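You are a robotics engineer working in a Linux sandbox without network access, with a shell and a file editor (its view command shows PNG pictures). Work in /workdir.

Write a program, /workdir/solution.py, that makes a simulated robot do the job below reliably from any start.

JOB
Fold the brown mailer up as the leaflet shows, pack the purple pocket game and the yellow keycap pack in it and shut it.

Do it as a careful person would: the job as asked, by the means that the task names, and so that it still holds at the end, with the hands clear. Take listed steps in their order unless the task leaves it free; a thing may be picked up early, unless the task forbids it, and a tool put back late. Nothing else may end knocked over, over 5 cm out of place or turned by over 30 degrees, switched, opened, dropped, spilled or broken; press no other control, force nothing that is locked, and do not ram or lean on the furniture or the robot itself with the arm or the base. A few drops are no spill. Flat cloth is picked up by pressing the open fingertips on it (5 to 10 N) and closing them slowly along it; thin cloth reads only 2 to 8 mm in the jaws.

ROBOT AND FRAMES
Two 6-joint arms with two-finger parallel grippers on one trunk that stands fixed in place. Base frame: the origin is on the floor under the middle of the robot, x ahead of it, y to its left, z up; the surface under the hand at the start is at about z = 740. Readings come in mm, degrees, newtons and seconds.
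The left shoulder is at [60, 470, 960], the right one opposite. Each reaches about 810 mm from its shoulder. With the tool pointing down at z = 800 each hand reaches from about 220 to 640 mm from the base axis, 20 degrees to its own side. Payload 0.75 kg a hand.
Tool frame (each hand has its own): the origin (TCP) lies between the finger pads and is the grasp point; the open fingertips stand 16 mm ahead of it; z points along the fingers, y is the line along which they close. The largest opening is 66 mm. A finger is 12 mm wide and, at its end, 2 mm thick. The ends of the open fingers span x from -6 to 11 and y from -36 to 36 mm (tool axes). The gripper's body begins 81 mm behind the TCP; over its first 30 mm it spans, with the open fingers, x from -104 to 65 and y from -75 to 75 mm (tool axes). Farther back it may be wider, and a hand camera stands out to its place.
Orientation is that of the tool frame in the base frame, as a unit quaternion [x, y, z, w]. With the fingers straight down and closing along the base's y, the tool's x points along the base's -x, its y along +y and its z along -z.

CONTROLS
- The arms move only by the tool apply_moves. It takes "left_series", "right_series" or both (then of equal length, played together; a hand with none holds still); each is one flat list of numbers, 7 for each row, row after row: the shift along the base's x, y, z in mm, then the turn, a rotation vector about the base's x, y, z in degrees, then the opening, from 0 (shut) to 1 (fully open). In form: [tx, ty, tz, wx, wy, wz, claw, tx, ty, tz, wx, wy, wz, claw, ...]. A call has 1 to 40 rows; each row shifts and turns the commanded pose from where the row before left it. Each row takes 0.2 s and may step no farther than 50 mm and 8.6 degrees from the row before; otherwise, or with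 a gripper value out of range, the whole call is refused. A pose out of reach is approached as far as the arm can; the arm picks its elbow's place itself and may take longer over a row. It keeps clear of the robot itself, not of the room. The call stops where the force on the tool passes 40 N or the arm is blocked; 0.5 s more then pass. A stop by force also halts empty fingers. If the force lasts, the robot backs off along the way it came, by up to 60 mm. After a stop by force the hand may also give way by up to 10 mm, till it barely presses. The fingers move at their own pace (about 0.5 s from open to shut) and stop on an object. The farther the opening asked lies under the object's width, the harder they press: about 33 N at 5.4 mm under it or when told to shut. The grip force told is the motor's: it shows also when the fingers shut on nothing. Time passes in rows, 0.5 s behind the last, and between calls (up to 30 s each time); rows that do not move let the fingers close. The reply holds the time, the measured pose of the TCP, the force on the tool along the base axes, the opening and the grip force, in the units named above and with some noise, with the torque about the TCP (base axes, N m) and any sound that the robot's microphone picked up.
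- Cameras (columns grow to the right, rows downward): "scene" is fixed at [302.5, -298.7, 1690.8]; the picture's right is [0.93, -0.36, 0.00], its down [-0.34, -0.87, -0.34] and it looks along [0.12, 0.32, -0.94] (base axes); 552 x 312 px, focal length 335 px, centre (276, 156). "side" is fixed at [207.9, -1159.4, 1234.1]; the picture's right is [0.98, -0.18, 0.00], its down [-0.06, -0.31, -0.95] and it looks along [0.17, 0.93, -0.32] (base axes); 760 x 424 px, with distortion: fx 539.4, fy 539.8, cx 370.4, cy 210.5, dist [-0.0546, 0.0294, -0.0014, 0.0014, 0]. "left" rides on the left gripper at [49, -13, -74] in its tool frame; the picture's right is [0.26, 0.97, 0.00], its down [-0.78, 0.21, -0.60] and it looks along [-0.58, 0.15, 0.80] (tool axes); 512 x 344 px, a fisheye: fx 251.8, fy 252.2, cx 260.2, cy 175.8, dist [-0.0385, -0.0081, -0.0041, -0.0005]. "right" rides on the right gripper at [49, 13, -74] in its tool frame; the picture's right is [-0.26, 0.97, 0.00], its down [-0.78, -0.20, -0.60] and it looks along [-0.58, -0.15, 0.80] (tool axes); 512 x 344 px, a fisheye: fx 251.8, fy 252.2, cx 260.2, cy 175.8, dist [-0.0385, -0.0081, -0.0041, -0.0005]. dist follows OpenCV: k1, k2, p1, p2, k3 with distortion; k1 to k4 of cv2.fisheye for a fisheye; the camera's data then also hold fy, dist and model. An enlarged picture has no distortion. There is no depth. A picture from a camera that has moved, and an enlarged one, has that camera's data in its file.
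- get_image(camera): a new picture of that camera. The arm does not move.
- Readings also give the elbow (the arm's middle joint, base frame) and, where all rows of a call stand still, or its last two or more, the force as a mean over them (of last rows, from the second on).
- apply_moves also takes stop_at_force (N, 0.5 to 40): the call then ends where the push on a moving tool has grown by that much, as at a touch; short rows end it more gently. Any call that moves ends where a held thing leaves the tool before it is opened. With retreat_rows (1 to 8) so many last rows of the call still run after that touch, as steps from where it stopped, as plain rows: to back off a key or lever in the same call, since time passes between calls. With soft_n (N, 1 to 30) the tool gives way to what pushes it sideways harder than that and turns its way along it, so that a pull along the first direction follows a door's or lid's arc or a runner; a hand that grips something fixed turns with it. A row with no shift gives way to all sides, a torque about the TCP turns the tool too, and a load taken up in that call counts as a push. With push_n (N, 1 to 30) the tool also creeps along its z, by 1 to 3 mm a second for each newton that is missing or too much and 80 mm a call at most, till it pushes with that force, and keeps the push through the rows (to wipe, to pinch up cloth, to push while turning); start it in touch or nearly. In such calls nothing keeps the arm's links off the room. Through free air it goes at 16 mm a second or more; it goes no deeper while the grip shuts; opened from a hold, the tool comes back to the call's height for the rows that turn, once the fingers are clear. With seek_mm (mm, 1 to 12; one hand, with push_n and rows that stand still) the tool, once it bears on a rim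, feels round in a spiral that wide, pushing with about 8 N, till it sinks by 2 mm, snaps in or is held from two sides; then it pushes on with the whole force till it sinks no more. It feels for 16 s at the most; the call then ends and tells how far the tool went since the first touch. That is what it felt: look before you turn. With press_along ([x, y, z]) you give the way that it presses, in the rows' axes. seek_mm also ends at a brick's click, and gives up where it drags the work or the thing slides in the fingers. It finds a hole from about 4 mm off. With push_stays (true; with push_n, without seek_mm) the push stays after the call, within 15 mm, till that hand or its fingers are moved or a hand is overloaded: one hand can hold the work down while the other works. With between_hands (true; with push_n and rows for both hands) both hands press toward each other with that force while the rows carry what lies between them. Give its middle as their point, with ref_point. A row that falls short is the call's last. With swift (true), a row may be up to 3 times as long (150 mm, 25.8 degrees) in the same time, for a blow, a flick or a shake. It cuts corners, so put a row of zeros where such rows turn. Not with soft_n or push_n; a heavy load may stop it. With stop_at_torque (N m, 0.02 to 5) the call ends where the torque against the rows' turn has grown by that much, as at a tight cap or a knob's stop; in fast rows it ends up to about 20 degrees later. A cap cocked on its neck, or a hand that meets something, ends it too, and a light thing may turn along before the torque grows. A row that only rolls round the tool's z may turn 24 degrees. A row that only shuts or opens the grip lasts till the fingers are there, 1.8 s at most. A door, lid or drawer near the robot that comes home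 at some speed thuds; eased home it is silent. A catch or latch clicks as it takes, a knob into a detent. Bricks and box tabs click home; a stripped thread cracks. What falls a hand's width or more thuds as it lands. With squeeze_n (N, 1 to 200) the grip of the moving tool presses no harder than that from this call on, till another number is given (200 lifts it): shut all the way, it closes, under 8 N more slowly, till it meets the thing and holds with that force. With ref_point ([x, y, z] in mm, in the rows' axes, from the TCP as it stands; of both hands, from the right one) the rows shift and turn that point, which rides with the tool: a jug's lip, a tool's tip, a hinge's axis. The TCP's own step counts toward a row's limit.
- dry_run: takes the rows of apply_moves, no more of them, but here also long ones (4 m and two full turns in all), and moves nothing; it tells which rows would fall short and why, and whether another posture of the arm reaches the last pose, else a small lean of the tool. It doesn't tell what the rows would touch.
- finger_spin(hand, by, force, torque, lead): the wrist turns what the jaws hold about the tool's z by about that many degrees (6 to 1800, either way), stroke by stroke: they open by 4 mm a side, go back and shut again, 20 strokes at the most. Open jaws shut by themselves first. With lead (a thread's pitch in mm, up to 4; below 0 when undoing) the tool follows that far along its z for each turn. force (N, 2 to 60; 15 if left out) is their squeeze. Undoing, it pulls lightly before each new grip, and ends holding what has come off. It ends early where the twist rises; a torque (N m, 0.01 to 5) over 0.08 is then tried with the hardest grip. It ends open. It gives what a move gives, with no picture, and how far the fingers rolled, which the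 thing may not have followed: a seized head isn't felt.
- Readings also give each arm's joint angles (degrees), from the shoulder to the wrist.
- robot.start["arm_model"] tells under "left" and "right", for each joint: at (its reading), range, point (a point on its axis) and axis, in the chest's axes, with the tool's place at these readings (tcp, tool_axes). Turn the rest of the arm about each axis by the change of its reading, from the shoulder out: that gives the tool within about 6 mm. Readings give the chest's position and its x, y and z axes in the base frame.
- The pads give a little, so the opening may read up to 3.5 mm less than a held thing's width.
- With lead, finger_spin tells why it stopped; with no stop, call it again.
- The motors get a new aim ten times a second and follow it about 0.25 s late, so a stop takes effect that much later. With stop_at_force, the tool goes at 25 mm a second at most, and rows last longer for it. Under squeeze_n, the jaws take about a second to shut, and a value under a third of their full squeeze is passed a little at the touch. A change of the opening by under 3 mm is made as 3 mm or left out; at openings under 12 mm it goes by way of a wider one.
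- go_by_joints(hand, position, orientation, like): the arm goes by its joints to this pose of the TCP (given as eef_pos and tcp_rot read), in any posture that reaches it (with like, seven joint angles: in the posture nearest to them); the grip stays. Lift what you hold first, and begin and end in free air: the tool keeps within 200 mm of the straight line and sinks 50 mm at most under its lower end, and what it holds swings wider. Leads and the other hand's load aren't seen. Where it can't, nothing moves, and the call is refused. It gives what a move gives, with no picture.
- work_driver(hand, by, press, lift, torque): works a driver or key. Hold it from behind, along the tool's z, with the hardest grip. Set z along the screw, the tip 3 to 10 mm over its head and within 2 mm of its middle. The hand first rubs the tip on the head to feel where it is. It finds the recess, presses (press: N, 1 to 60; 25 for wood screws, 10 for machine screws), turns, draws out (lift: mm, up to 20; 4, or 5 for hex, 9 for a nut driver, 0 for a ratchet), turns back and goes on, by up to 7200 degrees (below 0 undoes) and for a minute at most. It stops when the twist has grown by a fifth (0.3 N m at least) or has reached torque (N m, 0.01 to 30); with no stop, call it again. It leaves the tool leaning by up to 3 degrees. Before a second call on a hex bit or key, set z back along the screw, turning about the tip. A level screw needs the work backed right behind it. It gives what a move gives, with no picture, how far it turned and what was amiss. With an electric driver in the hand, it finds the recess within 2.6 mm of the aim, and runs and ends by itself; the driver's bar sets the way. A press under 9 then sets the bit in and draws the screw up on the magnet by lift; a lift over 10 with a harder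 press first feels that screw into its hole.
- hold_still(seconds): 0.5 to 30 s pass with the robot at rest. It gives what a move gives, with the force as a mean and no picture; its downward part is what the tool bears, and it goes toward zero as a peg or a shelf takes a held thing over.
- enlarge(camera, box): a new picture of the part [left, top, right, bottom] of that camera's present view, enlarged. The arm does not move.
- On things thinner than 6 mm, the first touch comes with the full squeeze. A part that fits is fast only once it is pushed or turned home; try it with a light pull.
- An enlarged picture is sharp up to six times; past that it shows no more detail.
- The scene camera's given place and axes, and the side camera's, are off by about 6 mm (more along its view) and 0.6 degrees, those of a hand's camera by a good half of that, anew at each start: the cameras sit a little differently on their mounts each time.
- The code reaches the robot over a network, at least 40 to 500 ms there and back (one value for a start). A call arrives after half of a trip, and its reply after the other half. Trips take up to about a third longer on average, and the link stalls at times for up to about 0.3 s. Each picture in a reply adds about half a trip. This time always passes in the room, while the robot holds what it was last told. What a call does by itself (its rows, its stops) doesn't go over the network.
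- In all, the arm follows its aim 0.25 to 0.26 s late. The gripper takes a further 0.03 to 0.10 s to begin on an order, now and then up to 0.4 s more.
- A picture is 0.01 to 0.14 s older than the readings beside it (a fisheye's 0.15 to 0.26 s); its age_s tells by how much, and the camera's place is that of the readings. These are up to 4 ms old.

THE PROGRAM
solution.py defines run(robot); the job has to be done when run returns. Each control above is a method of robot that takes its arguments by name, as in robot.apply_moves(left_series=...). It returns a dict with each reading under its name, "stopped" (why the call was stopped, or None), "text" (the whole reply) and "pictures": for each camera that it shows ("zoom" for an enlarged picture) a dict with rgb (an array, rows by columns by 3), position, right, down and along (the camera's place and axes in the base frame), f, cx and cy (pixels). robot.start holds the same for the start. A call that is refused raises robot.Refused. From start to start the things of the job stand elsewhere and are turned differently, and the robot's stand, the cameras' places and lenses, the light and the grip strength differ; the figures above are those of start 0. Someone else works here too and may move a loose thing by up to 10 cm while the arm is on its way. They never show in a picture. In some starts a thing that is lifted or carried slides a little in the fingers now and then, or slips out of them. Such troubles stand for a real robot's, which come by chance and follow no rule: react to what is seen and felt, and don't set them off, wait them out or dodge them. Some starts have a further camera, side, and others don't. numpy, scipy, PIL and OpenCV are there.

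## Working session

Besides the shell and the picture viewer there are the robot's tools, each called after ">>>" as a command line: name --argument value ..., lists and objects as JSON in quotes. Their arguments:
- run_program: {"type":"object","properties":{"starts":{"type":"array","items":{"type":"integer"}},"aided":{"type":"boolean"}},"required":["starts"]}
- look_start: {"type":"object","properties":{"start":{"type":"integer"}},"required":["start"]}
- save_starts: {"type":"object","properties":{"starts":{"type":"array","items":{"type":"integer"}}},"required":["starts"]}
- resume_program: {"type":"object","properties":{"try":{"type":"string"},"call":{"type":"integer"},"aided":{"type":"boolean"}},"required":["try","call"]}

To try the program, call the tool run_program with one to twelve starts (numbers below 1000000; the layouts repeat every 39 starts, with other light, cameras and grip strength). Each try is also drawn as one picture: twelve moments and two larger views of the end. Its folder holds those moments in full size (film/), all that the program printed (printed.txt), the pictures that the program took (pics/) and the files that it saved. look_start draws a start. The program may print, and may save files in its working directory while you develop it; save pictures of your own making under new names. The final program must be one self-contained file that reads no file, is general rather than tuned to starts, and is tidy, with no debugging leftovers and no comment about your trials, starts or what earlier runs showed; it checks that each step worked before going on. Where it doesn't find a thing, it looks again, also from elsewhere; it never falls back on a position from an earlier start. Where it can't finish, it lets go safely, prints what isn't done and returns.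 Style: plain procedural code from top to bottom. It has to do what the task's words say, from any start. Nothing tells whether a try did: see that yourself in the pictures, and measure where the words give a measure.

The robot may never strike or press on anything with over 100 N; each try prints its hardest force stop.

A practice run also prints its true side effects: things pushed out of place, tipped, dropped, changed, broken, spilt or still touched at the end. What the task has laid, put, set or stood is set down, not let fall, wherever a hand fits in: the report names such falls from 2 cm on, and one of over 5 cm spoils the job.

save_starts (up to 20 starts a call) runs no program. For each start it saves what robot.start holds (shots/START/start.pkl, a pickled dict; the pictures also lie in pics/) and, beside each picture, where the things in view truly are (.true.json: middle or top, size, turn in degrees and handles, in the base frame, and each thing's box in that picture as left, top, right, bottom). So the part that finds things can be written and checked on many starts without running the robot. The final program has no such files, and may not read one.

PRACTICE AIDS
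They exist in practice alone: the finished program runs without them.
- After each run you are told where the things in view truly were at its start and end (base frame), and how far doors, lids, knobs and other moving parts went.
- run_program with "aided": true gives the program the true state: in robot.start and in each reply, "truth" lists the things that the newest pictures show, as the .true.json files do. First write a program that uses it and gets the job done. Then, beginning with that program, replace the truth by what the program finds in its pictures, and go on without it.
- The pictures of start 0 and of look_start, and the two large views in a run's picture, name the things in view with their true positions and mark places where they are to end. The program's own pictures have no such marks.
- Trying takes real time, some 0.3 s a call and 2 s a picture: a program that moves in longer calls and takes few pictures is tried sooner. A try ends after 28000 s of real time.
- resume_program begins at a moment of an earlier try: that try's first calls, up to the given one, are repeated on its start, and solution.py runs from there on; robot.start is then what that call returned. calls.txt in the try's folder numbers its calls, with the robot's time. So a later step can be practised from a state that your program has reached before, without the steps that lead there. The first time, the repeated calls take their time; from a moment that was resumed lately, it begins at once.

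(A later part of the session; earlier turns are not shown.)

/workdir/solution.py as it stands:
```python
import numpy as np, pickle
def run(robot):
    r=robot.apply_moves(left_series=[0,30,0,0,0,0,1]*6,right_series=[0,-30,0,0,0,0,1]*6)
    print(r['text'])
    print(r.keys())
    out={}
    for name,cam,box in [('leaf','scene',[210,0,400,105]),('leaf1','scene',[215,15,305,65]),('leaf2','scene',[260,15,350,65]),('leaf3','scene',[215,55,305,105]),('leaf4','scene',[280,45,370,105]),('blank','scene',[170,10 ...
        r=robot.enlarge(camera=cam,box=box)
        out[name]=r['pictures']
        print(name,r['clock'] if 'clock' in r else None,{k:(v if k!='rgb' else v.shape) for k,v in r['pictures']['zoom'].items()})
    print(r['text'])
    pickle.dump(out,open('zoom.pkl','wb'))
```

>>> run_program --starts '[10]' --aided true

```text
start 10: the program ran to its end; ended at 3 s after 7 calls; force stops 0; side effects: none; picture: runs/003_start10/film.png
truly, at the start (base frame, mm): brown mailer middle [303.0, 54.0, 741.0], turned -83.0 degrees; purple pocket game middle [376.0, 297.0, 748.0], turned -150.0 degrees; brown mailer inside top [307.0, 55.0, 743.0], turned -83.0 degrees; yellow keycap pack middle [312.0, -266.0, 748.0], turned 179.0 degrees; brown mailer right wall top middle [320.0, -89.0, 741.0], turned to 0.0 degrees (shut 90.0, open 0.0); brown mailer right outer wall middle [316.0, -57.0, 741.0], turned to -0.0 degrees (shut 90.0, open 0.0); brown mailer right front ear middle [236.0, -57.0, 741.0], turned to -0.0 degrees (shut 90.0, open 0.0); brown mailer right inner wall middle [323.0, -120.0, 741.0], turned to 0.0 degrees (shut 90.0, open 0.0); brown mailer right back ear middle [394.0, -38.0, 741.0], turned to 0.0 degrees (shut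 90.0, open 0.0); brown mailer front wall middle [223.0, 45.0, 741.0], turned to 0.0 degrees (shut 90.0, open 0.0); brown mailer left inner wall middle [282.0, 228.0, 741.0], turned to 0.0 degrees (shut 90.0, open 0.0); brown mailer left back ear middle [370.0, 166.0, 741.0], turned to 0.0 degrees (shut 90.0, open 0.0); brown mailer left wall top middle [286.0, 197.0, 741.0], turned to 0.0 degrees (shut 90.0, open 0.0); brown mailer left outer wall middle [289.0, 166.0, 741.0], turned to -0.0 degrees (shut 90.0, open 0.0); brown mailer back wall middle [383.0, 64.0, 741.0], turned to -0.0 degrees (shut 90.0, open 0.0); brown mailer left lid wing middle [452.0, 165.0, 741.0], turned to 0.0 degrees (shut 90.0, open 0.0)
truly, at the end (base frame, mm): brown mailer middle [303.0, 54.0, 741.0], turned -83.0 degrees; purple pocket game middle [376.0, 297.0, 748.0], turned -150.0 degrees; brown mailer inside top [307.0, 55.0, 743.0], turned -83.0 degrees; yellow keycap pack middle [312.0, -266.0, 748.0], turned 179.0 degrees; brown mailer right inner wall middle [323.0, -120.0, 741.0], turned to 0.0 degrees (shut 90.0, open 0.0); brown mailer right wall top middle [320.0, -89.0, 741.0], turned to 0.0 degrees (shut 90.0, open 0.0); brown mailer right outer wall middle [316.0, -57.0, 741.0], turned to -0.0 degrees (shut 90.0, open 0.0); brown mailer right front ear middle [236.0, -57.0, 741.0], turned to -0.0 degrees (shut 90.0, open 0.0); brown mailer left inner wall middle [282.0, 228.0, 741.0], turned to 0.0 degrees (shut 90.0, open 0.0); brown mailer right back ear middle [394.0, -38.0, 741.0], turned to 0.0 degrees (shut 90.0, open 0.0); brown mailer left wall top middle [286.0, 197.0, 741.0], turned to 0.0 degrees (shut 90.0, open 0.0); brown mailer left back ear middle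 [370.0, 166.0, 741.0], turned to 0.0 degrees (shut 90.0, open 0.0); brown mailer left outer wall middle [289.0, 166.0, 741.0], turned to -0.0 degrees (shut 90.0, open 0.0); brown mailer left lid wing middle [452.0, 165.0, 741.0], turned to 0.0 degrees (shut 90.0, open 0.0); brown mailer right lid wing middle [473.0, -19.0, 741.0], turned to 0.0 degrees (shut 90.0, open 0.0); brown mailer front wall middle [223.0, 45.0, 741.0], turned to 0.0 degrees (shut 90.0, open 0.0)
truly, parts that move: brown mailer right wall top turns from 90 (shut) to 0 (open) degrees: 0 at the start, 0 to 0 on the way, 0 at the end; brown mailer right outer wall turns from 90 (shut) to 0 (open) degrees: -0 at the start, -0 to -0 on the way, -0 at the end; brown mailer right front ear turns from 90 (shut) to 0 (open) degrees: -0 at the start, -0 to -0 on the way, -0 at the end; brown mailer right inner wall turns from 90 (shut) to 0 (open) degrees: 0 at the start, 0 to 0 on the way, 0 at the end; brown mailer right back ear turns from 90 (shut) to 0 (open) degrees: 0 at the start, 0 to 0 on the way, 0 at the end; brown mailer front wall turns from 90 (shut) to 0 (open) degrees: 0 at the start, 0 to 0 on the way, 0 at the end; brown mailer left inner wall turns from 90 (shut) to 0 (open) degrees: 0 at the start, 0 to 0 on the way, 0 at the end; brown mailer left back ear turns from 90 (shut) to 0 (open) degrees: 0 at the start, 0 to 0 on the way, 0 at the end
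orque: [-0.13, 0.16, -0.03]
right_width: 65.9
right_grasp_force: 0.1
right_joint angles: [44.8, -8.2, 0.0, 102.7, -0.1, 86.5, 44.7]
right_elbow: [70.8, -459.1, 1264.9]
left joints allow a turn about the tool's z of: [180.0, -160.0]
right joints allow a turn about the tool's z of: [130.0, -220.0]
chest position: [0.0, -0.1, 960.0]
chest axes: [[1.0, 0.0, 0.0], [0.0, 1.0, 0.0], [0.0, 0.0, 1.0]]
dict_keys(['stopped', 'text', 'clock', 'left_eef_pos', 'left_tcp_rot', 'left_force', 'left_wrist_torque', 'left_width', 'left_grasp_force', 'left_joint angles', 'left_elbow', 'right_eef_pos', 'right_tcp_rot', 'right_force', 'right_wrist_torque', 'right_width', 'right_grasp_force', 'right_joint angles', 'right_elbow', "left joints allow a turn about the tool's z of", "right joints allow a turn about the tool's z of", 'chest position', 'chest axes', 'truth', 'pictures'])
leaf None {'position': array([-150. ,  -23.2, 2012.3]), 'right': array([ 0.118, -0.993,  0.   ]), 'down': array([-0.9102, -0.1082, -0.3998]), 'along': array([ 0.397 ,  0.0472, -0.9166]), 'f': 1245.2, 'cx': 191.7, 'cy': 453.2, 'age_s': 0.078, 'rgb': (312, 552, 3)}
leaf1 None {'position': array([-150. ,  -23.2, 2012.3]), 'right': array([ 0.118, -0.993,  0.   ]), 'down': array([-0.9102, -0.1082, -0.3998]), 'along': array([ 0.397 ,  0.0472, -0.9166]), 'f': 2628.8, 'cx': 374.1, 'cy': 867.5, 'age_s': 0.098, 'rgb': (312, 552, 3)}
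leaf2 None {'position': array([-150. ,  -23.2, 2012.3]), 'right': array([ 0.118, -0.993,  0.   ]), 'down': array([-0.9102, -0.1082, -0.3998]), 'along': array([ 0.397 ,  0.0472, -0.9166]), 'f': 2628.8, 'cx': 98.1, 'cy': 867.5, 'age_s': 0.07, 'rgb': (312, 552, 3)}
leaf3 None {'position': array([-150. ,  -23.2, 2012.3]), 'right': array([ 0.118, -0.993,  0.   ]), 'down': array([-0.9102, -0.1082, -0.3998]), 'along': array([ 0.397 ,  0.0472, -0.9166]), 'f': 2628.8, 'cx': 374.1, 'cy': 622.1, 'age_s': 0.1, 'rgb': (312, 552, 3)}
leaf4 None {'position': array([-150. ,  -23.2, 2012.3]), 'right': array([ 0.118, -0.993,  0.   ]), 'down': array([-0.9102, -0.1082, -0.3998]), 'along': array([ 0.397 ,  0.0472, -0.9166]), 'f': 2228.8, 'cx': 21.2, 'cy': 577.2, 'age_s': 0.052, 'rgb': (312, 552, 3)}
blank None {'position': array([-150. ,  -23.2, 2012.3]), 'right': array([ 0.118, -0.993,  0.   ]), 'down': array([-0.9102, -0.1082, -0.3998]), 'along': array([ 0.397 ,  0.0472, -0.9166]), 'f': 1075.4, 'cx': 266.0, 'cy': 140.9, 'age_s': 0.102, 'rgb': (312, 552, 3)}
2.51 times; it has an f, cx and cy of its own
```

```bash
cd /workdir; ls runs/003_start10 runs/003_start10/*/; cat runs/003_start10/calls.txt; head -12 runs/003_start10/printed.txt; python3 - <<'E'
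import pickle,numpy as np,cv2
o=pickle.load(open('/workdir/runs/003_start10/zoom.pkl','rb'))
ims=[cv2.resize(o[k]['zoom']['rgb'],None,fx=1.5,fy=1.5,interpolation=cv2.INTER_CUBIC) for k in o]
M=np.vstack([np.hstack(ims[i*2:i*2+2]) for i in range(3)])
cv2.imwrite('/workdir/dev/m.png',M[:,:,::-1])
E
```

```text
runs/003_start10:
calls.txt
film
film.png
pics
printed.txt
solution.py
zoom.pkl

runs/003_start10/film/:
00_0s.png
01_0s.png
02_0s.png
03_0s.png
04_0s.png
05_0s.png
06_3s.png
07_3s.png
08_3s.png
09_3s.png
10_3s.png
11_3s.png

runs/003_start10/pics/:
000_left.json
000_left.png
000_right.json
000_right.png
000_scene.json
000_scene.png
000_side.json
000_side.png
002_zoom.json
002_zoom.png
003_zoom.json
003_zoom.png
004_zoom.json
004_zoom.png
005_zoom.json
005_zoom.png
006_zoom.json
006_zoom.png
007_zoom.json
007_zoom.png
1 1.8 s apply_moves
2 2.0 s enlarge
3 2.2 s enlarge
4 2.4 s enlarge
5 2.6 s enlarge
6 2.9 s enlarge
7 3.1 s enlarge
clock: 1.8
left_eef_pos: [348.5, 411.3, 1064.8]
left_tcp_rot: [0.001, 1.0, -0.001, -0.009]
left_force: [7.2, -1.9, 3.1]
left_wrist_torque: [0.05, 0.15, 0.0]
left_width: 65.9
left_grasp_force: 0.0
left_joint angles: [11.3, -11.6, 0.0, 101.9, 0.3, 90.8, 11.1]
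left_elbow: [57.8, 470.0, 1265.9]
right_eef_pos: [281.5, -250.2, 1042.4]
right_tcp_rot: [-0.001, 1.0, -0.006, -0.005]
right_force: [4.0, 5.4, 2.3]
```

View /workdir/dev/m.png

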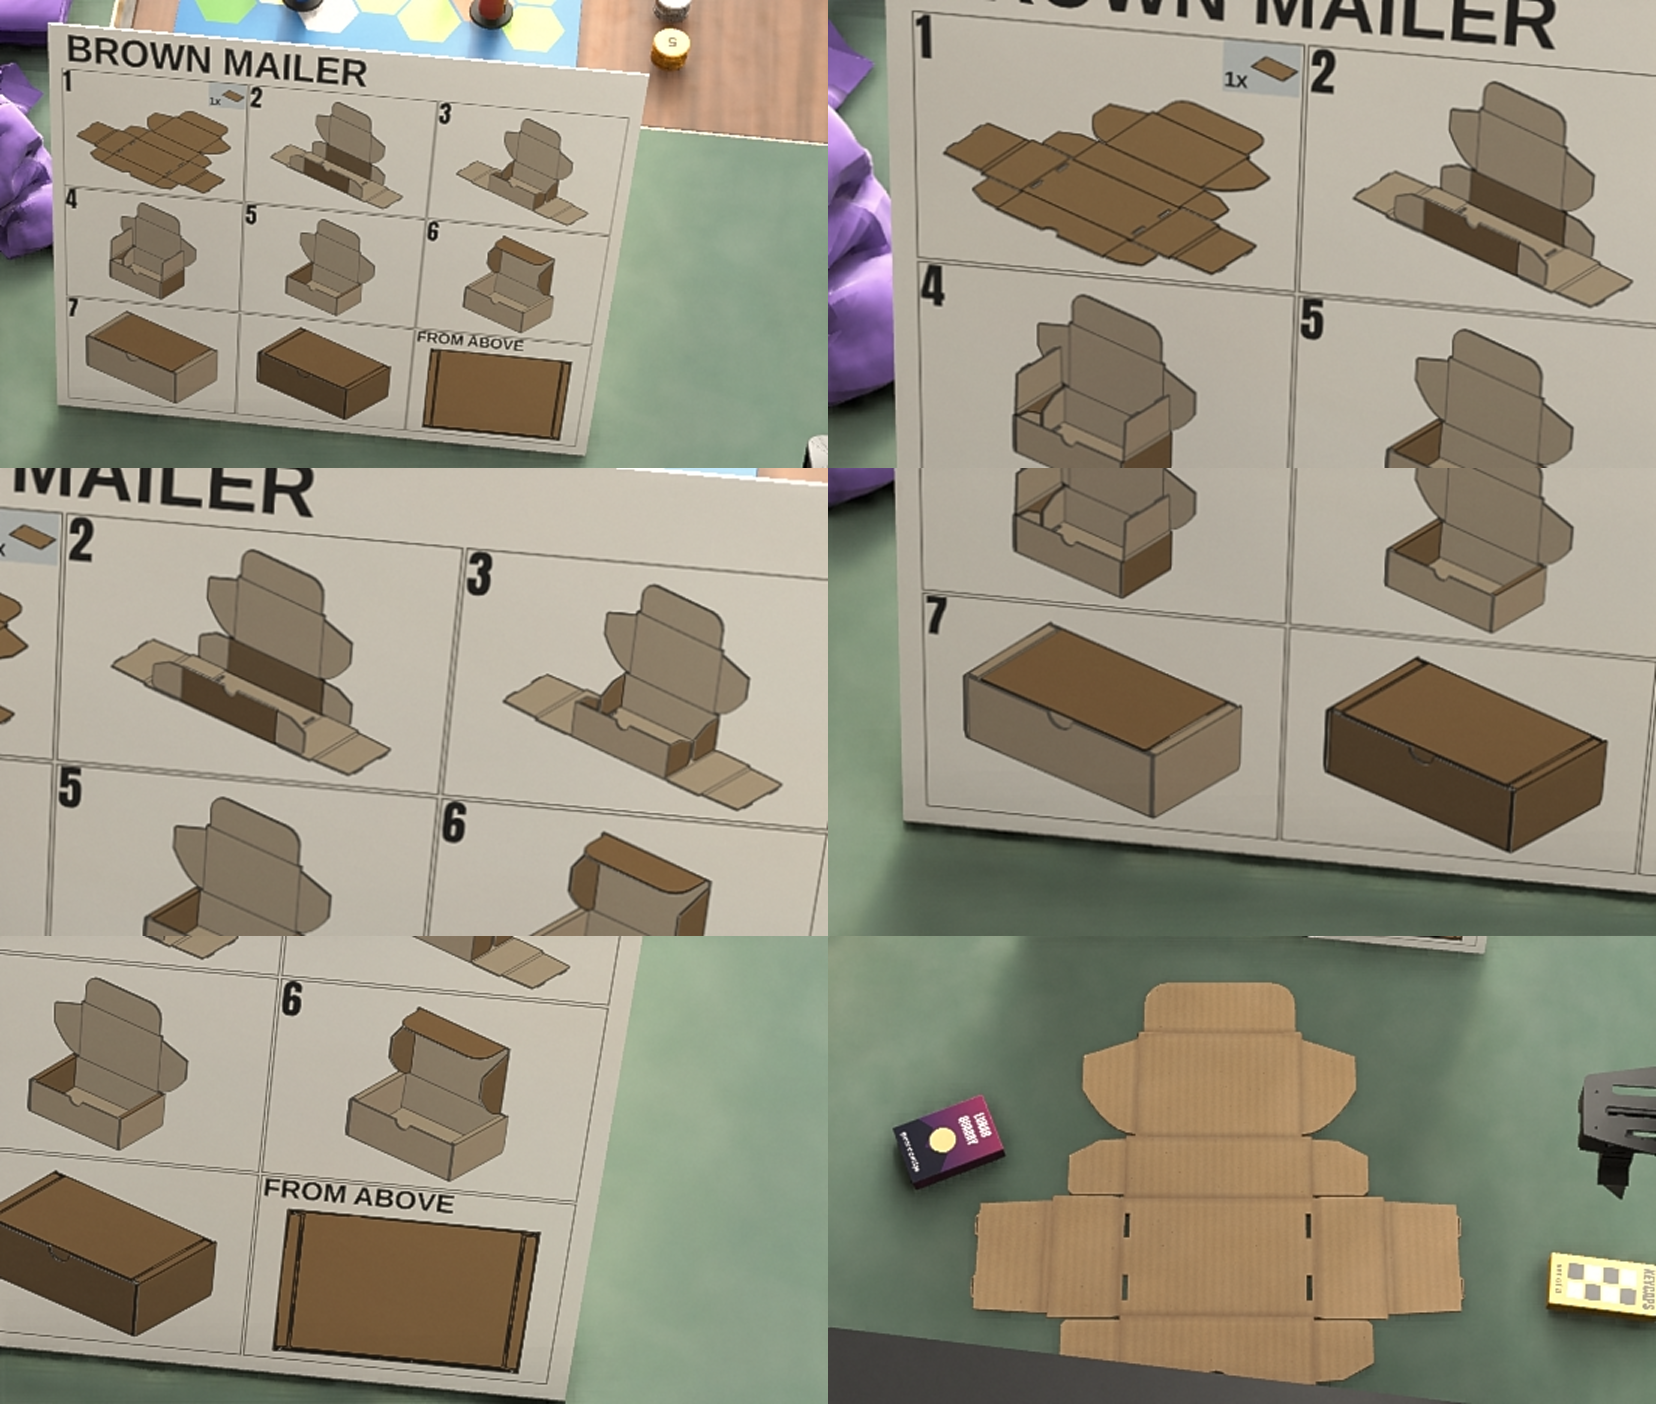

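```bash
cd /workdir
cat > dev/lib0.py <<'E'
import numpy as np, pickle, cv2
from scipy.spatial.transform import Rotation as Rot
DOWN=Rot.from_quat([0,1,0,0])
class Bot:
    def __init__(s,robot):
        s.r=robot; s.last=robot.start; s.cmd={}; s.grip={}
        for h in('left','right'):
            s.cmd[h]=s.pose(h); s.grip[h]=min(1,s.last[h+'_width']/66)
    def pose(s,h):
        return np.array(s.last[h+'_eef_pos'],float),Rot.from_quat(s.last[h+'_tcp_rot'])
    def rows(s,h,p,R,g,n):
        p0,R0=s.cmd[h]
        dp=(np.array(p,float)-p0)/n; dr=np.degrees((R*R0.inv()).as_rotvec())/n
        return [list(dp)+list(dr)+[g]]*n
    def go(s,step=30,n=None,**k):
        T={h:k.pop(h) for h in('left','right') if h in k}
        if n is None:
            n=1
            for h,(p,R,g) in T.items():
                p0,R0=s.cmd[h]
                n=max(n,int(np.ceil(np.linalg.norm(p-p0)/step)),int(np.ceil(np.degrees((R*R0.inv()).magnitude())/7)))
        a={h+'_series':[float(x) for r in s.rows(h,p,R,g,n) for x in r] for h,(p,R,g) in T.items()}
        s.last=s.r.apply_moves(**a,**k)
        for h,(p,R,g) in T.items(): s.cmd[h]=(np.array(p,float),R); s.grip[h]=g
        if s.last['stopped']: print('STOP',s.last['stopped'])
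        return s.last
    def show(s,h,tag=''):
        p,R=s.pose(h); c,C=s.cmd[h]
        print(tag,h,'cmd',c.round(1),'err',(p-c).round(1),np.degrees((R*C.inv()).as_rotvec()).round(1),'F',s.last[h+'_force'],'w',s.last[h+'_width'])
def proj(c,P):
    d=np.asarray(P,float)-c['position']; return np.array([d@c['right']/(d@c['along'])*c['f']+c['cx'],d@c['down']/(d@c['along'])*c['f']+c['cy']])
def rz(a): return Rot.from_euler('z',a,degrees=True)
def rx(a): return Rot.from_euler('x',a,degrees=True)
def ry(a): return Rot.from_euler('y',a,degrees=True)
E
cat > dev/e1.py <<'E'
def run(robot):
    b=Bot(robot); out={}
    side=robot.start['pictures']['side']
    b.go(left=(np.array([350,300,1000.]),DOWN,1),right=(np.array([380,-330,900.]),DOWN,1)); b.show('left'); b.show('right')
    for i in range(2):
        b.go(right=(b.cmd['right'][0],DOWN,1)); b.show('right','still')
    for name,yaw,g in[('a',0,1),('b',90,1),('c',90,0),('d',0,0)]:
        d=np.array(b.cmd['right'][0])-side['position']; a=np.degrees(np.arctan2(d[1],d[0]))-90
        b.go(right=(b.cmd['right'][0],rz(a+yaw)*DOWN,g)); b.show('right',name)
        c=proj(side,b.pose('right')[0]+[0,0,85])
        r=robot.enlarge(camera='side',box=[int(c[0]-125),int(c[1]-70),int(c[0]+125),int(c[1]+70)])
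        out[name]=(r['pictures']['zoom'],b.last)
        r=robot.get_image(camera='right'); out[name+'h']=(r['pictures']['right'],b.last)
    print(r['text'],r.keys())
    for d in([5,0,0],[5,0,0],[-5,0,0],[-5,0,0],[0,5,0],[0,5,0],[0,-5,0],[0,-5,0],[0,0,5],[0,0,5],[0,0,-5],[0,0,-5],[0,0,-2],[0,0,-2],[0,0,2],[0,0,2]):
        b.go(right=(b.cmd['right'][0]+d,b.cmd['right'][1],0)); b.show('right',str(d))
    b.go(right=(np.array([330,-200,800.]),DOWN,0)); b.show('right')
    b.go(right=(np.array([330,-200,745.]),DOWN,0),step=3,stop_at_force=5); b.show('right'); print(b.last['text'])
    b.go(right=(b.cmd['right'][0],DOWN,0)); b.show('right')
    b.go(right=(b.cmd['right'][0]+[0,0,30],DOWN,0)); b.show('right')
    pickle.dump(out,open('out.pkl','wb'))
E
cat dev/lib0.py dev/e1.py > solution.py
```

```text
(no output)
```

>>> run_program --starts '[10]' --aided true

```text
start 10: the program ran to its end; ended at 38 s after 35 calls; force stops 0; side effects: none; picture: runs/004_start10/film.png
truly, at the start (base frame, mm): brown mailer middle [303.0, 54.0, 741.0], turned -83.0 degrees; purple pocket game middle [376.0, 297.0, 748.0], turned -150.0 degrees; brown mailer inside top [307.0, 55.0, 743.0], turned -83.0 degrees; yellow keycap pack middle [312.0, -266.0, 748.0], turned 179.0 degrees; brown mailer right wall top middle [320.0, -89.0, 741.0], turned to 0.0 degrees (shut 90.0, open 0.0); brown mailer right outer wall middle [316.0, -57.0, 741.0], turned to -0.0 degrees (shut 90.0, open 0.0); brown mailer right front ear middle [236.0, -57.0, 741.0], turned to -0.0 degrees (shut 90.0, open 0.0); brown mailer right inner wall middle [323.0, -120.0, 741.0], turned to 0.0 degrees (shut 90.0, open 0.0); brown mailer right back ear middle [394.0, -38.0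, 741.0], turned to 0.0 degrees (shut 90.0, open 0.0); brown mailer front wall middle [223.0, 45.0, 741.0], turned to 0.0 degrees (shut 90.0, open 0.0); brown mailer left inner wall middle [282.0, 228.0, 741.0], turned to 0.0 degrees (shut 90.0, open 0.0); brown mailer left back ear middle [370.0, 166.0, 741.0], turned to 0.0 degrees (shut 90.0, open 0.0); brown mailer left wall top middle [286.0, 197.0, 741.0], turned to 0.0 degrees (shut 90.0, open 0.0); brown mailer left outer wall middle [289.0, 166.0, 741.0], turned to -0.0 degrees (shut 90.0, open 0.0); brown mailer back wall middle [383.0, 64.0, 741.0], turned to -0.0 degrees (shut 90.0, open 0.0); brown mailer left lid wing middle [452.0, 165.0, 741.0], turned to 0.0 degrees (shut 90.0, open 0.0)
truly, at the end (base frame, mm): brown mailer middle [303.0, 54.0, 741.0], turned -83.0 degrees; purple pocket game middle [376.0, 297.0, 748.0], turned -150.0 degrees; brown mailer inside top [307.0, 55.0, 743.0], turned -83.0 degrees; yellow keycap pack middle [312.0, -266.0, 748.0], turned 179.0 degrees; brown mailer right inner wall middle [323.0, -120.0, 741.0], turned to 0.0 degrees (shut 90.0, open 0.0); brown mailer right wall top middle [320.0, -89.0, 741.0], turned to 0.0 degrees (shut 90.0, open 0.0); brown mailer right outer wall middle [316.0, -57.0, 741.0], turned to -0.0 degrees (shut 90.0, open 0.0); brown mailer right front ear middle [236.0, -57.0, 741.0], turned to -0.0 degrees (shut 90.0, open 0.0); brown mailer right back ear middle [394.0, -38.0, 741.0], turned to 0.0 degrees (shut 90.0, open 0.0); brown mailer right lid wing middle [473.0, -19.0, 741.0], turned to 0.0 degrees (shut 90.0, open 0.0); brown mailer front wall middle [223.0, 45.0, 741.0], turned to 0.0 degrees (shut 90.0, open 0.0);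 brown mailer left inner wall middle [282.0, 228.0, 741.0], turned to 0.0 degrees (shut 90.0, open 0.0); brown mailer back wall middle [383.0, 64.0, 741.0], turned to -0.0 degrees (shut 90.0, open 0.0); brown mailer left wall top middle [286.0, 197.0, 741.0], turned to 0.0 degrees (shut 90.0, open 0.0); brown mailer left back ear middle [370.0, 166.0, 741.0], turned to 0.0 degrees (shut 90.0, open 0.0); brown mailer left outer wall middle [289.0, 166.0, 741.0], turned to -0.0 degrees (shut 90.0, open 0.0)
truly, parts that move: brown mailer right wall top turns from 90 (shut) to 0 (open) degrees: 0 at the start, 0 to 0 on the way, 0 at the end; brown mailer right outer wall turns from 90 (shut) to 0 (open) degrees: -0 at the start, -0 to -0 on the way, -0 at the end; brown mailer right front ear turns from 90 (shut) to 0 (open) degrees: -0 at the start, -0 to -0 on the way, -0 at the end; brown mailer right inner wall turns from 90 (shut) to 0 (open) degrees: 0 at the start, 0 to 0 on the way, 0 at the end; brown mailer right back ear turns from 90 (shut) to 0 (open) degrees: 0 at the start, 0 to 0 on the way, 0 at the end; brown mailer front wall turns from 90 (shut) to 0 (open) degrees: 0 at the start, 0 to 0 on the way, 0 at the end; brown mailer left inner wall turns from 90 (shut) to 0 (open) degrees: 0 at the start, 0 to 0 on the way, 0 at the end; brown mailer left back ear turns from 90 (shut) to 0 (open) degrees: 0 at the start, 0 to 0 on the way, 0 at the end
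 -2.8] w 0.0
[0, -5, 0] right cmd [ 380. -325.  900.] err [-3.9 -0.8 -0.7] [-0.1  0.5  0.2] F [2.0, 1.1, -1.2] w 0.0
[0, -5, 0] right cmd [ 380. -330.  900.] err [-3.1 -0.5 -1.4] [-0.2  0.6  0.2] F [7.4, 3.4, -0.5] w 0.0
[0, 0, 5] right cmd [ 380. -330.  905.] err [-4.2 -1.1 -4.1] [-0.2  0.9  0.1] F [2.1, 1.3, -3.3] w 0.0
[0, 0, 5] right cmd [ 380. -330.  910.] err [-5.7 -1.9 -6. ] [-0.3  0.9  0.1] F [-0.2, 0.3, -5.2] w 0.0
[0, 0, -5] right cmd [ 380. -330.  905.] err [-3.6 -1.3 -0.3] [-0.1  0.5  0.1] F [2.3, 1.2, -1.0] w 0.0
[0, 0, -5] right cmd [ 380. -330.  900.] err [-1.5 -0.4  4.4] [ 0.3 -0.2  0.2] F [4.2, 2.9, 1.9] w 0.0
[0, 0, -2] right cmd [ 380. -330.  898.] err [-1.1 -0.6  5. ] [ 0.3 -0.5  0.2] F [2.1, 1.8, 2.2] w 0.0
[0, 0, -2] right cmd [ 380. -330.  896.] err [-1.3 -0.3  6. ] [ 0.4 -0.5  0.2] F [2.2, 0.2, 2.1] w 0.0
[0, 0, 2] right cmd [ 380. -330.  898.] err [-1.4 -0.4  3.9] [ 0.4 -0.5  0.2] F [1.3, 1.4, 0.9] w 0.0
[0, 0, 2] right cmd [ 380. -330.  900.] err [-2.4 -1.   1.9] [ 0.2 -0.3  0.2] F [0.6, 0.6, -1.2] w 0.0
 right cmd [ 330. -200.  800.] err [-5.5 -6.6  6. ] [ 0.3  0.  -0.3] F [-4.0, -4.3, 2.1] w 0.0
STOP stopped in row 19 (right hand): the force on the tool changed by as much as was asked; the commanded pose now lies on the row's line, as far along as the tool got
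 right cmd [ 330. -200.  745.] err [-2.1 -2.3 11.2] [ 0.7 -0.3 -0.1] F [-0.9, -0.7, 0.4] w 0.0
clock: 36.4
left_eef_pos: [349.6, 301.0, 999.0]
left_tcp_rot: [0.0, 1.0, 0.0, -0.003]
left_force: [1.0, -0.5, 0.2]
left_wrist_torque: [0.02, 0.05, -0.05]
left_width: 65.9
left_grasp_force: 0.1
left_joint angles: [30.2, -3.1, 0.0, 105.5, 0.1, 77.9, 30.1]
left_elbow: [96.8, 448.0, 1262.8]
right_eef_pos: [327.9, -202.3, 756.2]
right_tcp_rot: [0.001, 1.0, 0.006, 0.003]
right_force: [-0.9, -0.7, 0.4]
right_wrist_torque: [0.17, -0.18, 0.05]
right_width: 0.0
right_grasp_force: 24.7
right_joint angles: [44.9, 28.5, 0.0, 114.5, 0.4, 36.4, 44.6]
right_elbow: [197.9, -332.1, 1195.0]
right joints allow a turn about the tool's z of: [130.0, -220.0]
chest position: [0.0, -0.1, 960.0]
chest axes: [[1.0, 0.0, 0.0], [0.0, 1.0, 0.0], [0.0, 0.0, 1.0]]
stopped in row 19 (right hand): the force on the tool changed by as much as was asked; the commanded pose now lies on the row's line, as far along as the tool got
 right cmd [ 330. -200.  745.] err [-2.5 -2.6 11.2] [ 0.6 -0.2 -0.1] F [0.9, 0.7, -0.3] w 0.0
 right cmd [ 330. -200.  775.] err [-6.8 -6.9  1.1] [-0.5  0.9 -0.1] F [-0.2, -0.5, -4.9] w 0.0
```

```bash
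cd /workdir; head -24 runs/004_start10/printed.txt | cut -c1-300; python3 - <<'E'
import pickle,numpy as np,cv2
o=pickle.load(open('/workdir/runs/004_start10/out.pkl','rb'))
ims=[cv2.resize(o[k][0]['rgb'][:,110:450],None,fx=1.5,fy=1.5,interpolation=cv2.INTER_CUBIC) for k in 'abc']
print([ (o[k][0]['f'],o[k][0]['rgb'].shape) for k in 'abcd'])
ims=[cv2.resize(o[k][0]['rgb'][:,180:580],None,fx=1,fy=1,interpolation=cv2.INTER_CUBIC) for k in 'abcd']
A=np.hstack(ims); A=(255*(A/255.)**0.6).astype(np.uint8)
B=np.hstack([o[k][0]['rgb'] for k in ('ah','bh','ch')]); B=np.pad(B,((0,0),(0,A.shape[1]-B.shape[1]),(0,0)))
cv2.imwrite('/workdir/dev/m.png',np.vstack([A,B])[:,:,::-1])
E
```

```text
 left cmd [ 350.  300. 1000.] err [-0.6 -0.4 -3.1] [ 0.5  0.8 -0.1] F [7.0, -4.6, 1.5] w 65.9
 right cmd [ 380. -330.  900.] err [-1.9 -0.3  7.2] [0.6 0.1 0. ] F [2.0, 1.7, 1.8] w 65.9
still right cmd [ 380. -330.  900.] err [-2.2 -1.4  6.3] [ 0.6  0.2 -0.1] F [2.2, 1.4, 2.8] w 65.9
still right cmd [ 380. -330.  900.] err [-2.3 -1.5  6.1] [ 0.6  0.2 -0.1] F [2.2, 1.6, 1.5] w 65.9
a right cmd [ 380. -330.  900.] err [-1.7 -1.6  4.4] [ 0.3 -0.5  0.5] F [3.8, 1.3, 1.9] w 65.9
b right cmd [ 380. -330.  900.] err [-3.9 -1.4  5.3] [ 1.   1.1 -0.2] F [-6.7, -2.6, -0.7] w 65.9
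c right cmd [ 380. -330.  900.] err [-3.6 -1.9  5.6] [ 0.8  1.2 -0. ] F [-5.2, -3.2, -1.1] w 0.0
d right cmd [ 380. -330.  900.] err [-2.  -1.9  3.5] [0.1 0.1 0.2] F [1.5, -0.4, 1.9] w 0.0
taken dict_keys(['stopped', 'text', 'taken', 'truth', 'pictures'])
[5, 0, 0] right cmd [ 385. -330.  900.] err [-4.9 -1.   4.5] [ 0.2 -0.2  0.2] F [-6.6, -2.1, -1.2] w 0.0
[5, 0, 0] right cmd [ 390. -330.  900.] err [-5.2 -0.1  4.7] [ 0.3 -0.3  0.1] F [-6.8, -2.5, -1.3] w 0.0
[-5, 0, 0] right cmd [ 385. -330.  900.] err [-1.1 -0.7  3.4] [ 0.2 -0.1  0.1] F [3.3, 1.3, 0.1] w 0.0
[-5, 0, 0] right cmd [ 380. -330.  900.] err [-2.1 -1.6 -1.2] [-0.2  0.8  0.2] F [6.5, 2.4, -0.6] w 0.0
[0, 5, 0] right cmd [ 380. -325.  900.] err [-3.4 -3.1 -1.2] [-0.2  0.6  0.2] F [3.1, 1.5, 0.0] w 0.0
[0, 5, 0] right cmd [ 380. -320.  900.] err [-5.1 -4.  -1.2] [-0.2  0.6  0.2] F [-1.8, -1.7, -2.8] w 0.0
[0, -5, 0] right cmd [ 380. -325.  900.] err [-3.9 -0.8 -0.7] [-0.1  0.5  0.2] F [2.0, 1.1, -1.2] w 0.0
[0, -5, 0] right cmd [ 380. -330.  900.] err [-3.1 -0.5 -1.4] [-0.2  0.6  0.2] F [7.4, 3.4, -0.5] w 0.0
[0, 0, 5] right cmd [ 380. -330.  905.] err [-4.2 -1.1 -4.1] [-0.2  0.9  0.1] F [2.1, 1.3, -3.3] w 0.0
[0, 0, 5] right cmd [ 380. -330.  910.] err [-5.7 -1.9 -6. ] [-0.3  0.9  0.1] F [-0.2, 0.3, -5.2] w 0.0
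[0, 0, -5] right cmd [ 380. -330.  905.] err [-3.6 -1.3 -0.3] [-0.1  0.5  0.1] F [2.3, 1.2, -1.0] w 0.0
[0, 0, -5] right cmd [ 380. -330.  900.] err [-1.5 -0.4  4.4] [ 0.3 -0.2  0.2] F [4.2, 2.9, 1.9] w 0.0
[0, 0, -2] right cmd [ 380. -330.  898.] err [-1.1 -0.6  5. ] [ 0.3 -0.5  0.2] F [2.1, 1.8, 2.2] w 0.0
[0, 0, -2] right cmd [ 380. -330.  896.] err [-1.3 -0.3  6. ] [ 0.4 -0.5  0.2] F [2.2, 0.2, 2.1] w 0.0
[0, 0, 2] right cmd [ 380. -330.  898.] err [-1.4 -0.4  3.9] [ 0.4 -0.5  0.2] F [1.3, 1.4, 0.9] w 0.0
[(1611.5, (422, 760, 3)), (1611.5, (422, 760, 3)), (1611.5, (422, 760, 3)), (1611.5, (422, 760, 3))]
```

View /workdir/dev/m.png

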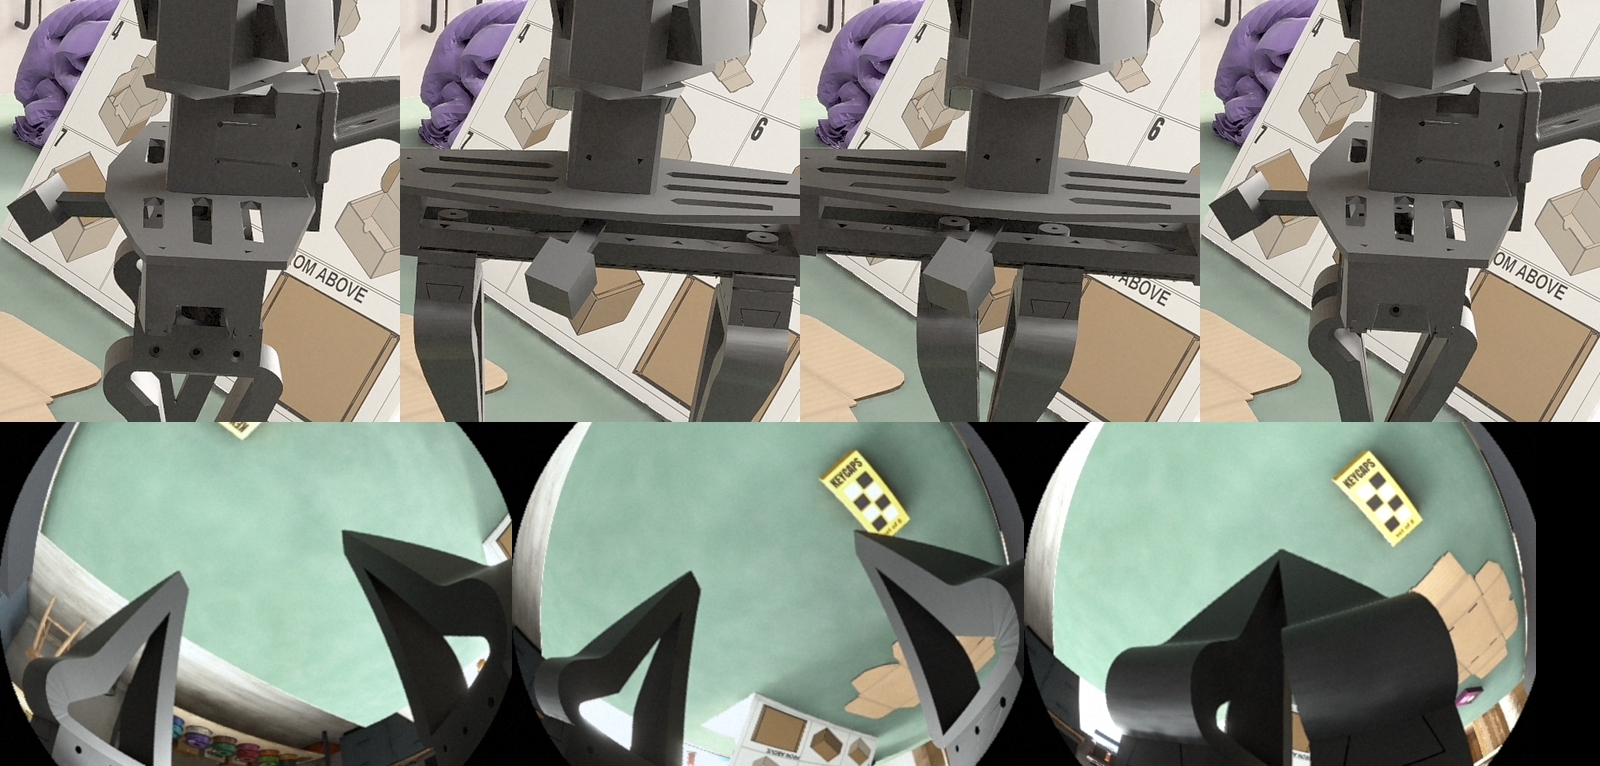

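```bash
cd /workdir; cat > dev/e1.py <<'E'
def run(robot):
    b=Bot(robot); out={}
    side=robot.start['pictures']['side']
    b.go(left=(np.array([350,300,1000.]),DOWN,1),right=(np.array([380,-430,900.]),DOWN,1))
    for name,yaw,g in[('a',0,1),('b',90,1),('c',90,0)]:
        d=np.array(b.cmd['right'][0])-side['position']; a=np.degrees(np.arctan2(d[1],d[0]))-90
        el=np.degrees(np.arcsin(-d[2]/np.linalg.norm(d)))
        b.go(right=(b.cmd['right'][0],rz(a)*rx(-el)*rz(yaw)*DOWN,g)); b.show('right',name)
        p,R=b.pose('right')
        c=proj(side,p+R.apply([0,0,-45]))
        r=robot.enlarge(camera='side',box=[int(c[0]-125),int(c[1]-70),int(c[0]+125),int(c[1]+70)])
        out[name]=(r['pictures']['zoom'],b.last)
    b.go(left=(np.array([300,100,900.]),DOWN,1),right=(np.array([380,-430,950.]),DOWN,1))
    r=robot.get_image(camera='left'); out['l']=(r['pictures']['left'],b.last)
    r=robot.enlarge(camera='left',box=[100,0,420,200]); out['lz']=(r['pictures']['zoom'],b.last); print({k:v for k,v in r['pictures']['zoom'].items() if k!='rgb'})
    r=robot.get_image(camera='side'); out['s']=(r['pictures']['side'],b.last)
    pickle.dump(out,open('out.pkl','wb'))
E
cat dev/lib0.py dev/e1.py > solution.py
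```

```text
(no output)
```

>>> run_program --starts '[10]'

```text
start 10: the program ran to its end; ended at 14 s after 11 calls; force stops 0; side effects: none; picture: runs/005_start10/film.png
truly, at the start (base frame, mm): brown mailer middle [303.0, 54.0, 741.0], turned -83.0 degrees; purple pocket game middle [376.0, 297.0, 748.0], turned -150.0 degrees; brown mailer inside top [307.0, 55.0, 743.0], turned -83.0 degrees; yellow keycap pack middle [312.0, -266.0, 748.0], turned 179.0 degrees; brown mailer right wall top middle [320.0, -89.0, 741.0], turned to 0.0 degrees (shut 90.0, open 0.0); brown mailer right outer wall middle [316.0, -57.0, 741.0], turned to -0.0 degrees (shut 90.0, open 0.0); brown mailer right front ear middle [236.0, -57.0, 741.0], turned to -0.0 degrees (shut 90.0, open 0.0); brown mailer right inner wall middle [323.0, -120.0, 741.0], turned to 0.0 degrees (shut 90.0, open 0.0); brown mailer right back ear middle [394.0, -38.0, 741.0], turned to 0.0 degrees (shut 90.0, open 0.0); brown mailer front wall middle [223.0, 45.0, 741.0], turned to 0.0 degrees (shut 90.0, open 0.0); brown mailer left inner wall middle [282.0, 228.0, 741.0], turned to 0.0 degrees (shut 90.0, open 0.0); brown mailer left back ear middle [370.0, 166.0, 741.0], turned to 0.0 degrees (shut 90.0, open 0.0); brown mailer left wall top middle [286.0, 197.0, 741.0], turned to 0.0 degrees (shut 90.0, open 0.0); brown mailer left outer wall middle [289.0, 166.0, 741.0], turned to -0.0 degrees (shut 90.0, open 0.0); brown mailer back wall middle [383.0, 64.0, 741.0], turned to -0.0 degrees (shut 90.0, open 0.0); brown mailer left lid wing middle [452.0, 165.0, 741.0], turned to 0.0 degrees (shut 90.0, open 0.0)
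truly, at the end (base frame, mm): brown mailer middle [303.0, 54.0, 741.0], turned -83.0 degrees; purple pocket game middle [376.0, 297.0, 748.0], turned -150.0 degrees; brown mailer inside top [307.0, 55.0, 743.0], turned -83.0 degrees; yellow keycap pack middle [312.0, -266.0, 748.0], turned 179.0 degrees; brown mailer left outer wall middle [289.0, 166.0, 741.0], turned to -0.0 degrees (shut 90.0, open 0.0); brown mailer left wall top middle [286.0, 197.0, 741.0], turned to 0.0 degrees (shut 90.0, open 0.0); brown mailer left back ear middle [370.0, 166.0, 741.0], turned to 0.0 degrees (shut 90.0, open 0.0); brown mailer back wall middle [383.0, 64.0, 741.0], turned to -0.0 degrees (shut 90.0, open 0.0); brown mailer left front ear middle [212.0, 147.0, 741.0], turned to -0.0 degrees (shut 90.0, open 0.0); brown mailer front wall middle [223.0, 45.0, 741.0], turned to 0.0 degrees (shut 90.0, open 0.0); brown mailer left inner wall middle [282.0, 228.0, 741.0], turned to 0.0 degrees (shut 90.0, open 0.0); brown mailer left lid wing middle [452.0, 165.0, 741.0], turned to 0.0 degrees (shut 90.0, open 0.0); brown mailer lid middle [462.0, 73.0, 741.0], turned to -0.0 degrees (shut 90.0, open 0.0); brown mailer right outer wall middle [316.0, -57.0, 741.0], turned to -0.0 degrees (shut 90.0, open 0.0); brown mailer right back ear middle [394.0, -38.0, 741.0], turned to 0.0 degrees (shut 90.0, open 0.0); brown mailer right front ear middle [236.0, -57.0, 741.0], turned to -0.0 degrees (shut 90.0, open 0.0)
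truly, parts that move: brown mailer right wall top turns from 90 (shut) to 0 (open) degrees: 0 at the start, 0 to 0 on the way, 0 at the end; brown mailer right outer wall turns from 90 (shut) to 0 (open) degrees: -0 at the start, -0 to -0 on the way, -0 at the end; brown mailer right front ear turns from 90 (shut) to 0 (open) degrees: -0 at the start, -0 to -0 on the way, -0 at the end; brown mailer right inner wall turns from 90 (shut) to 0 (open) degrees: 0 at the start, 0 to 0 on the way, 0 at the end; brown mailer right back ear turns from 90 (shut) to 0 (open) degrees: 0 at the start, 0 to 0 on the way, 0 at the end; brown mailer front wall turns from 90 (shut) to 0 (open) degrees: 0 at the start, 0 to 0 on the way, 0 at the end; brown mailer left inner wall turns from 90 (shut) to 0 (open) degrees: 0 at the start, 0 to 0 on the way, 0 at the end; brown mailer left back ear turns from 90 (shut) to 0 (open) degrees: 0 at the start, 0 to 0 on the way, 0 at the end
a right cmd [ 380. -430.  900.] err [-3.5 -1.3  7. ] [ 0.7 -0.7  0.4] F [-6.1, -2.0, -1.5] w 65.9
b right cmd [ 380. -430.  900.] err [-3.1 -0.4  6.3] [ 1.   0.7 -0.9] F [-7.7, -2.9, -0.4] w 65.9
c right cmd [ 380. -430.  900.] err [-2.9 -0.4  6.2] [ 1.1  0.7 -0.8] F [-7.0, -2.0, 0.2] w 0.0
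{'position': array([246.4,  93.2, 975.9]), 'right': array([-0.2557,  0.9668,  0.0036]), 'down': array([0.7747, 0.2026, 0.5991]), 'along': array([ 0.5784,  0.156 , -0.8007]), 'f': 247.7, 'cx': 256.4, 'cy': 382.2, 'age_s': 0.236}
```

```bash
cd /workdir; d=$(ls -d runs/* | tail -1); python3 - $d <<'E'
import pickle,numpy as np,cv2,sys
from scipy.spatial.transform import Rotation as Rot
o=pickle.load(open(sys.argv[1]+'/out.pkl','rb'))
ims=[]
for k in 'abc':
    c,l=o[k]; p=np.array(l['right_eef_pos']); R=Rot.from_quat(l['right_tcp_rot'])
    xs=np.arange(-90,90,1/3.); zs=np.arange(-110,35,1/3.)
    X,Z=np.meshgrid(xs,zs)
    P=np.stack([X,0*X,Z],-1) if k=='a' else np.stack([0*X,X,Z],-1)
    d=R.apply(P.reshape(-1,3))+p-c['position']
    u=(d@c['right']/(d@c['along'])*c['f']+c['cx']).reshape(X.shape); v=(d@c['down']/(d@c['along'])*c['f']+c['cy']).reshape(X.shape)
    im=cv2.remap(c['rgb'],u.astype('f4'),v.astype('f4'),cv2.INTER_CUBIC)
    im=(255*(im/255.)**0.6).astype(np.uint8)
    for t in range(0,540,30):
        for s in range(0,435,30): cv2.circle(im,(t,s),1,(255,0,0),-1)
    ims.append(im)
A=np.hstack(ims)
B=np.hstack([o['l'][0]['rgb'],o['lz'][0]['rgb'][:344] if o['lz'][0]['rgb'].shape[0]>=344 else np.pad(o['lz'][0]['rgb'],((0,344-o['lz'][0]['rgb'].shape[0]),(0,0),(0,0))),o['s'][0]['rgb'][80:,100:696]])
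cv2.imwrite('/workdir/dev/m.png',np.vstack([A,B])[:,:,::-1])
E
```

```text
(no output)
```

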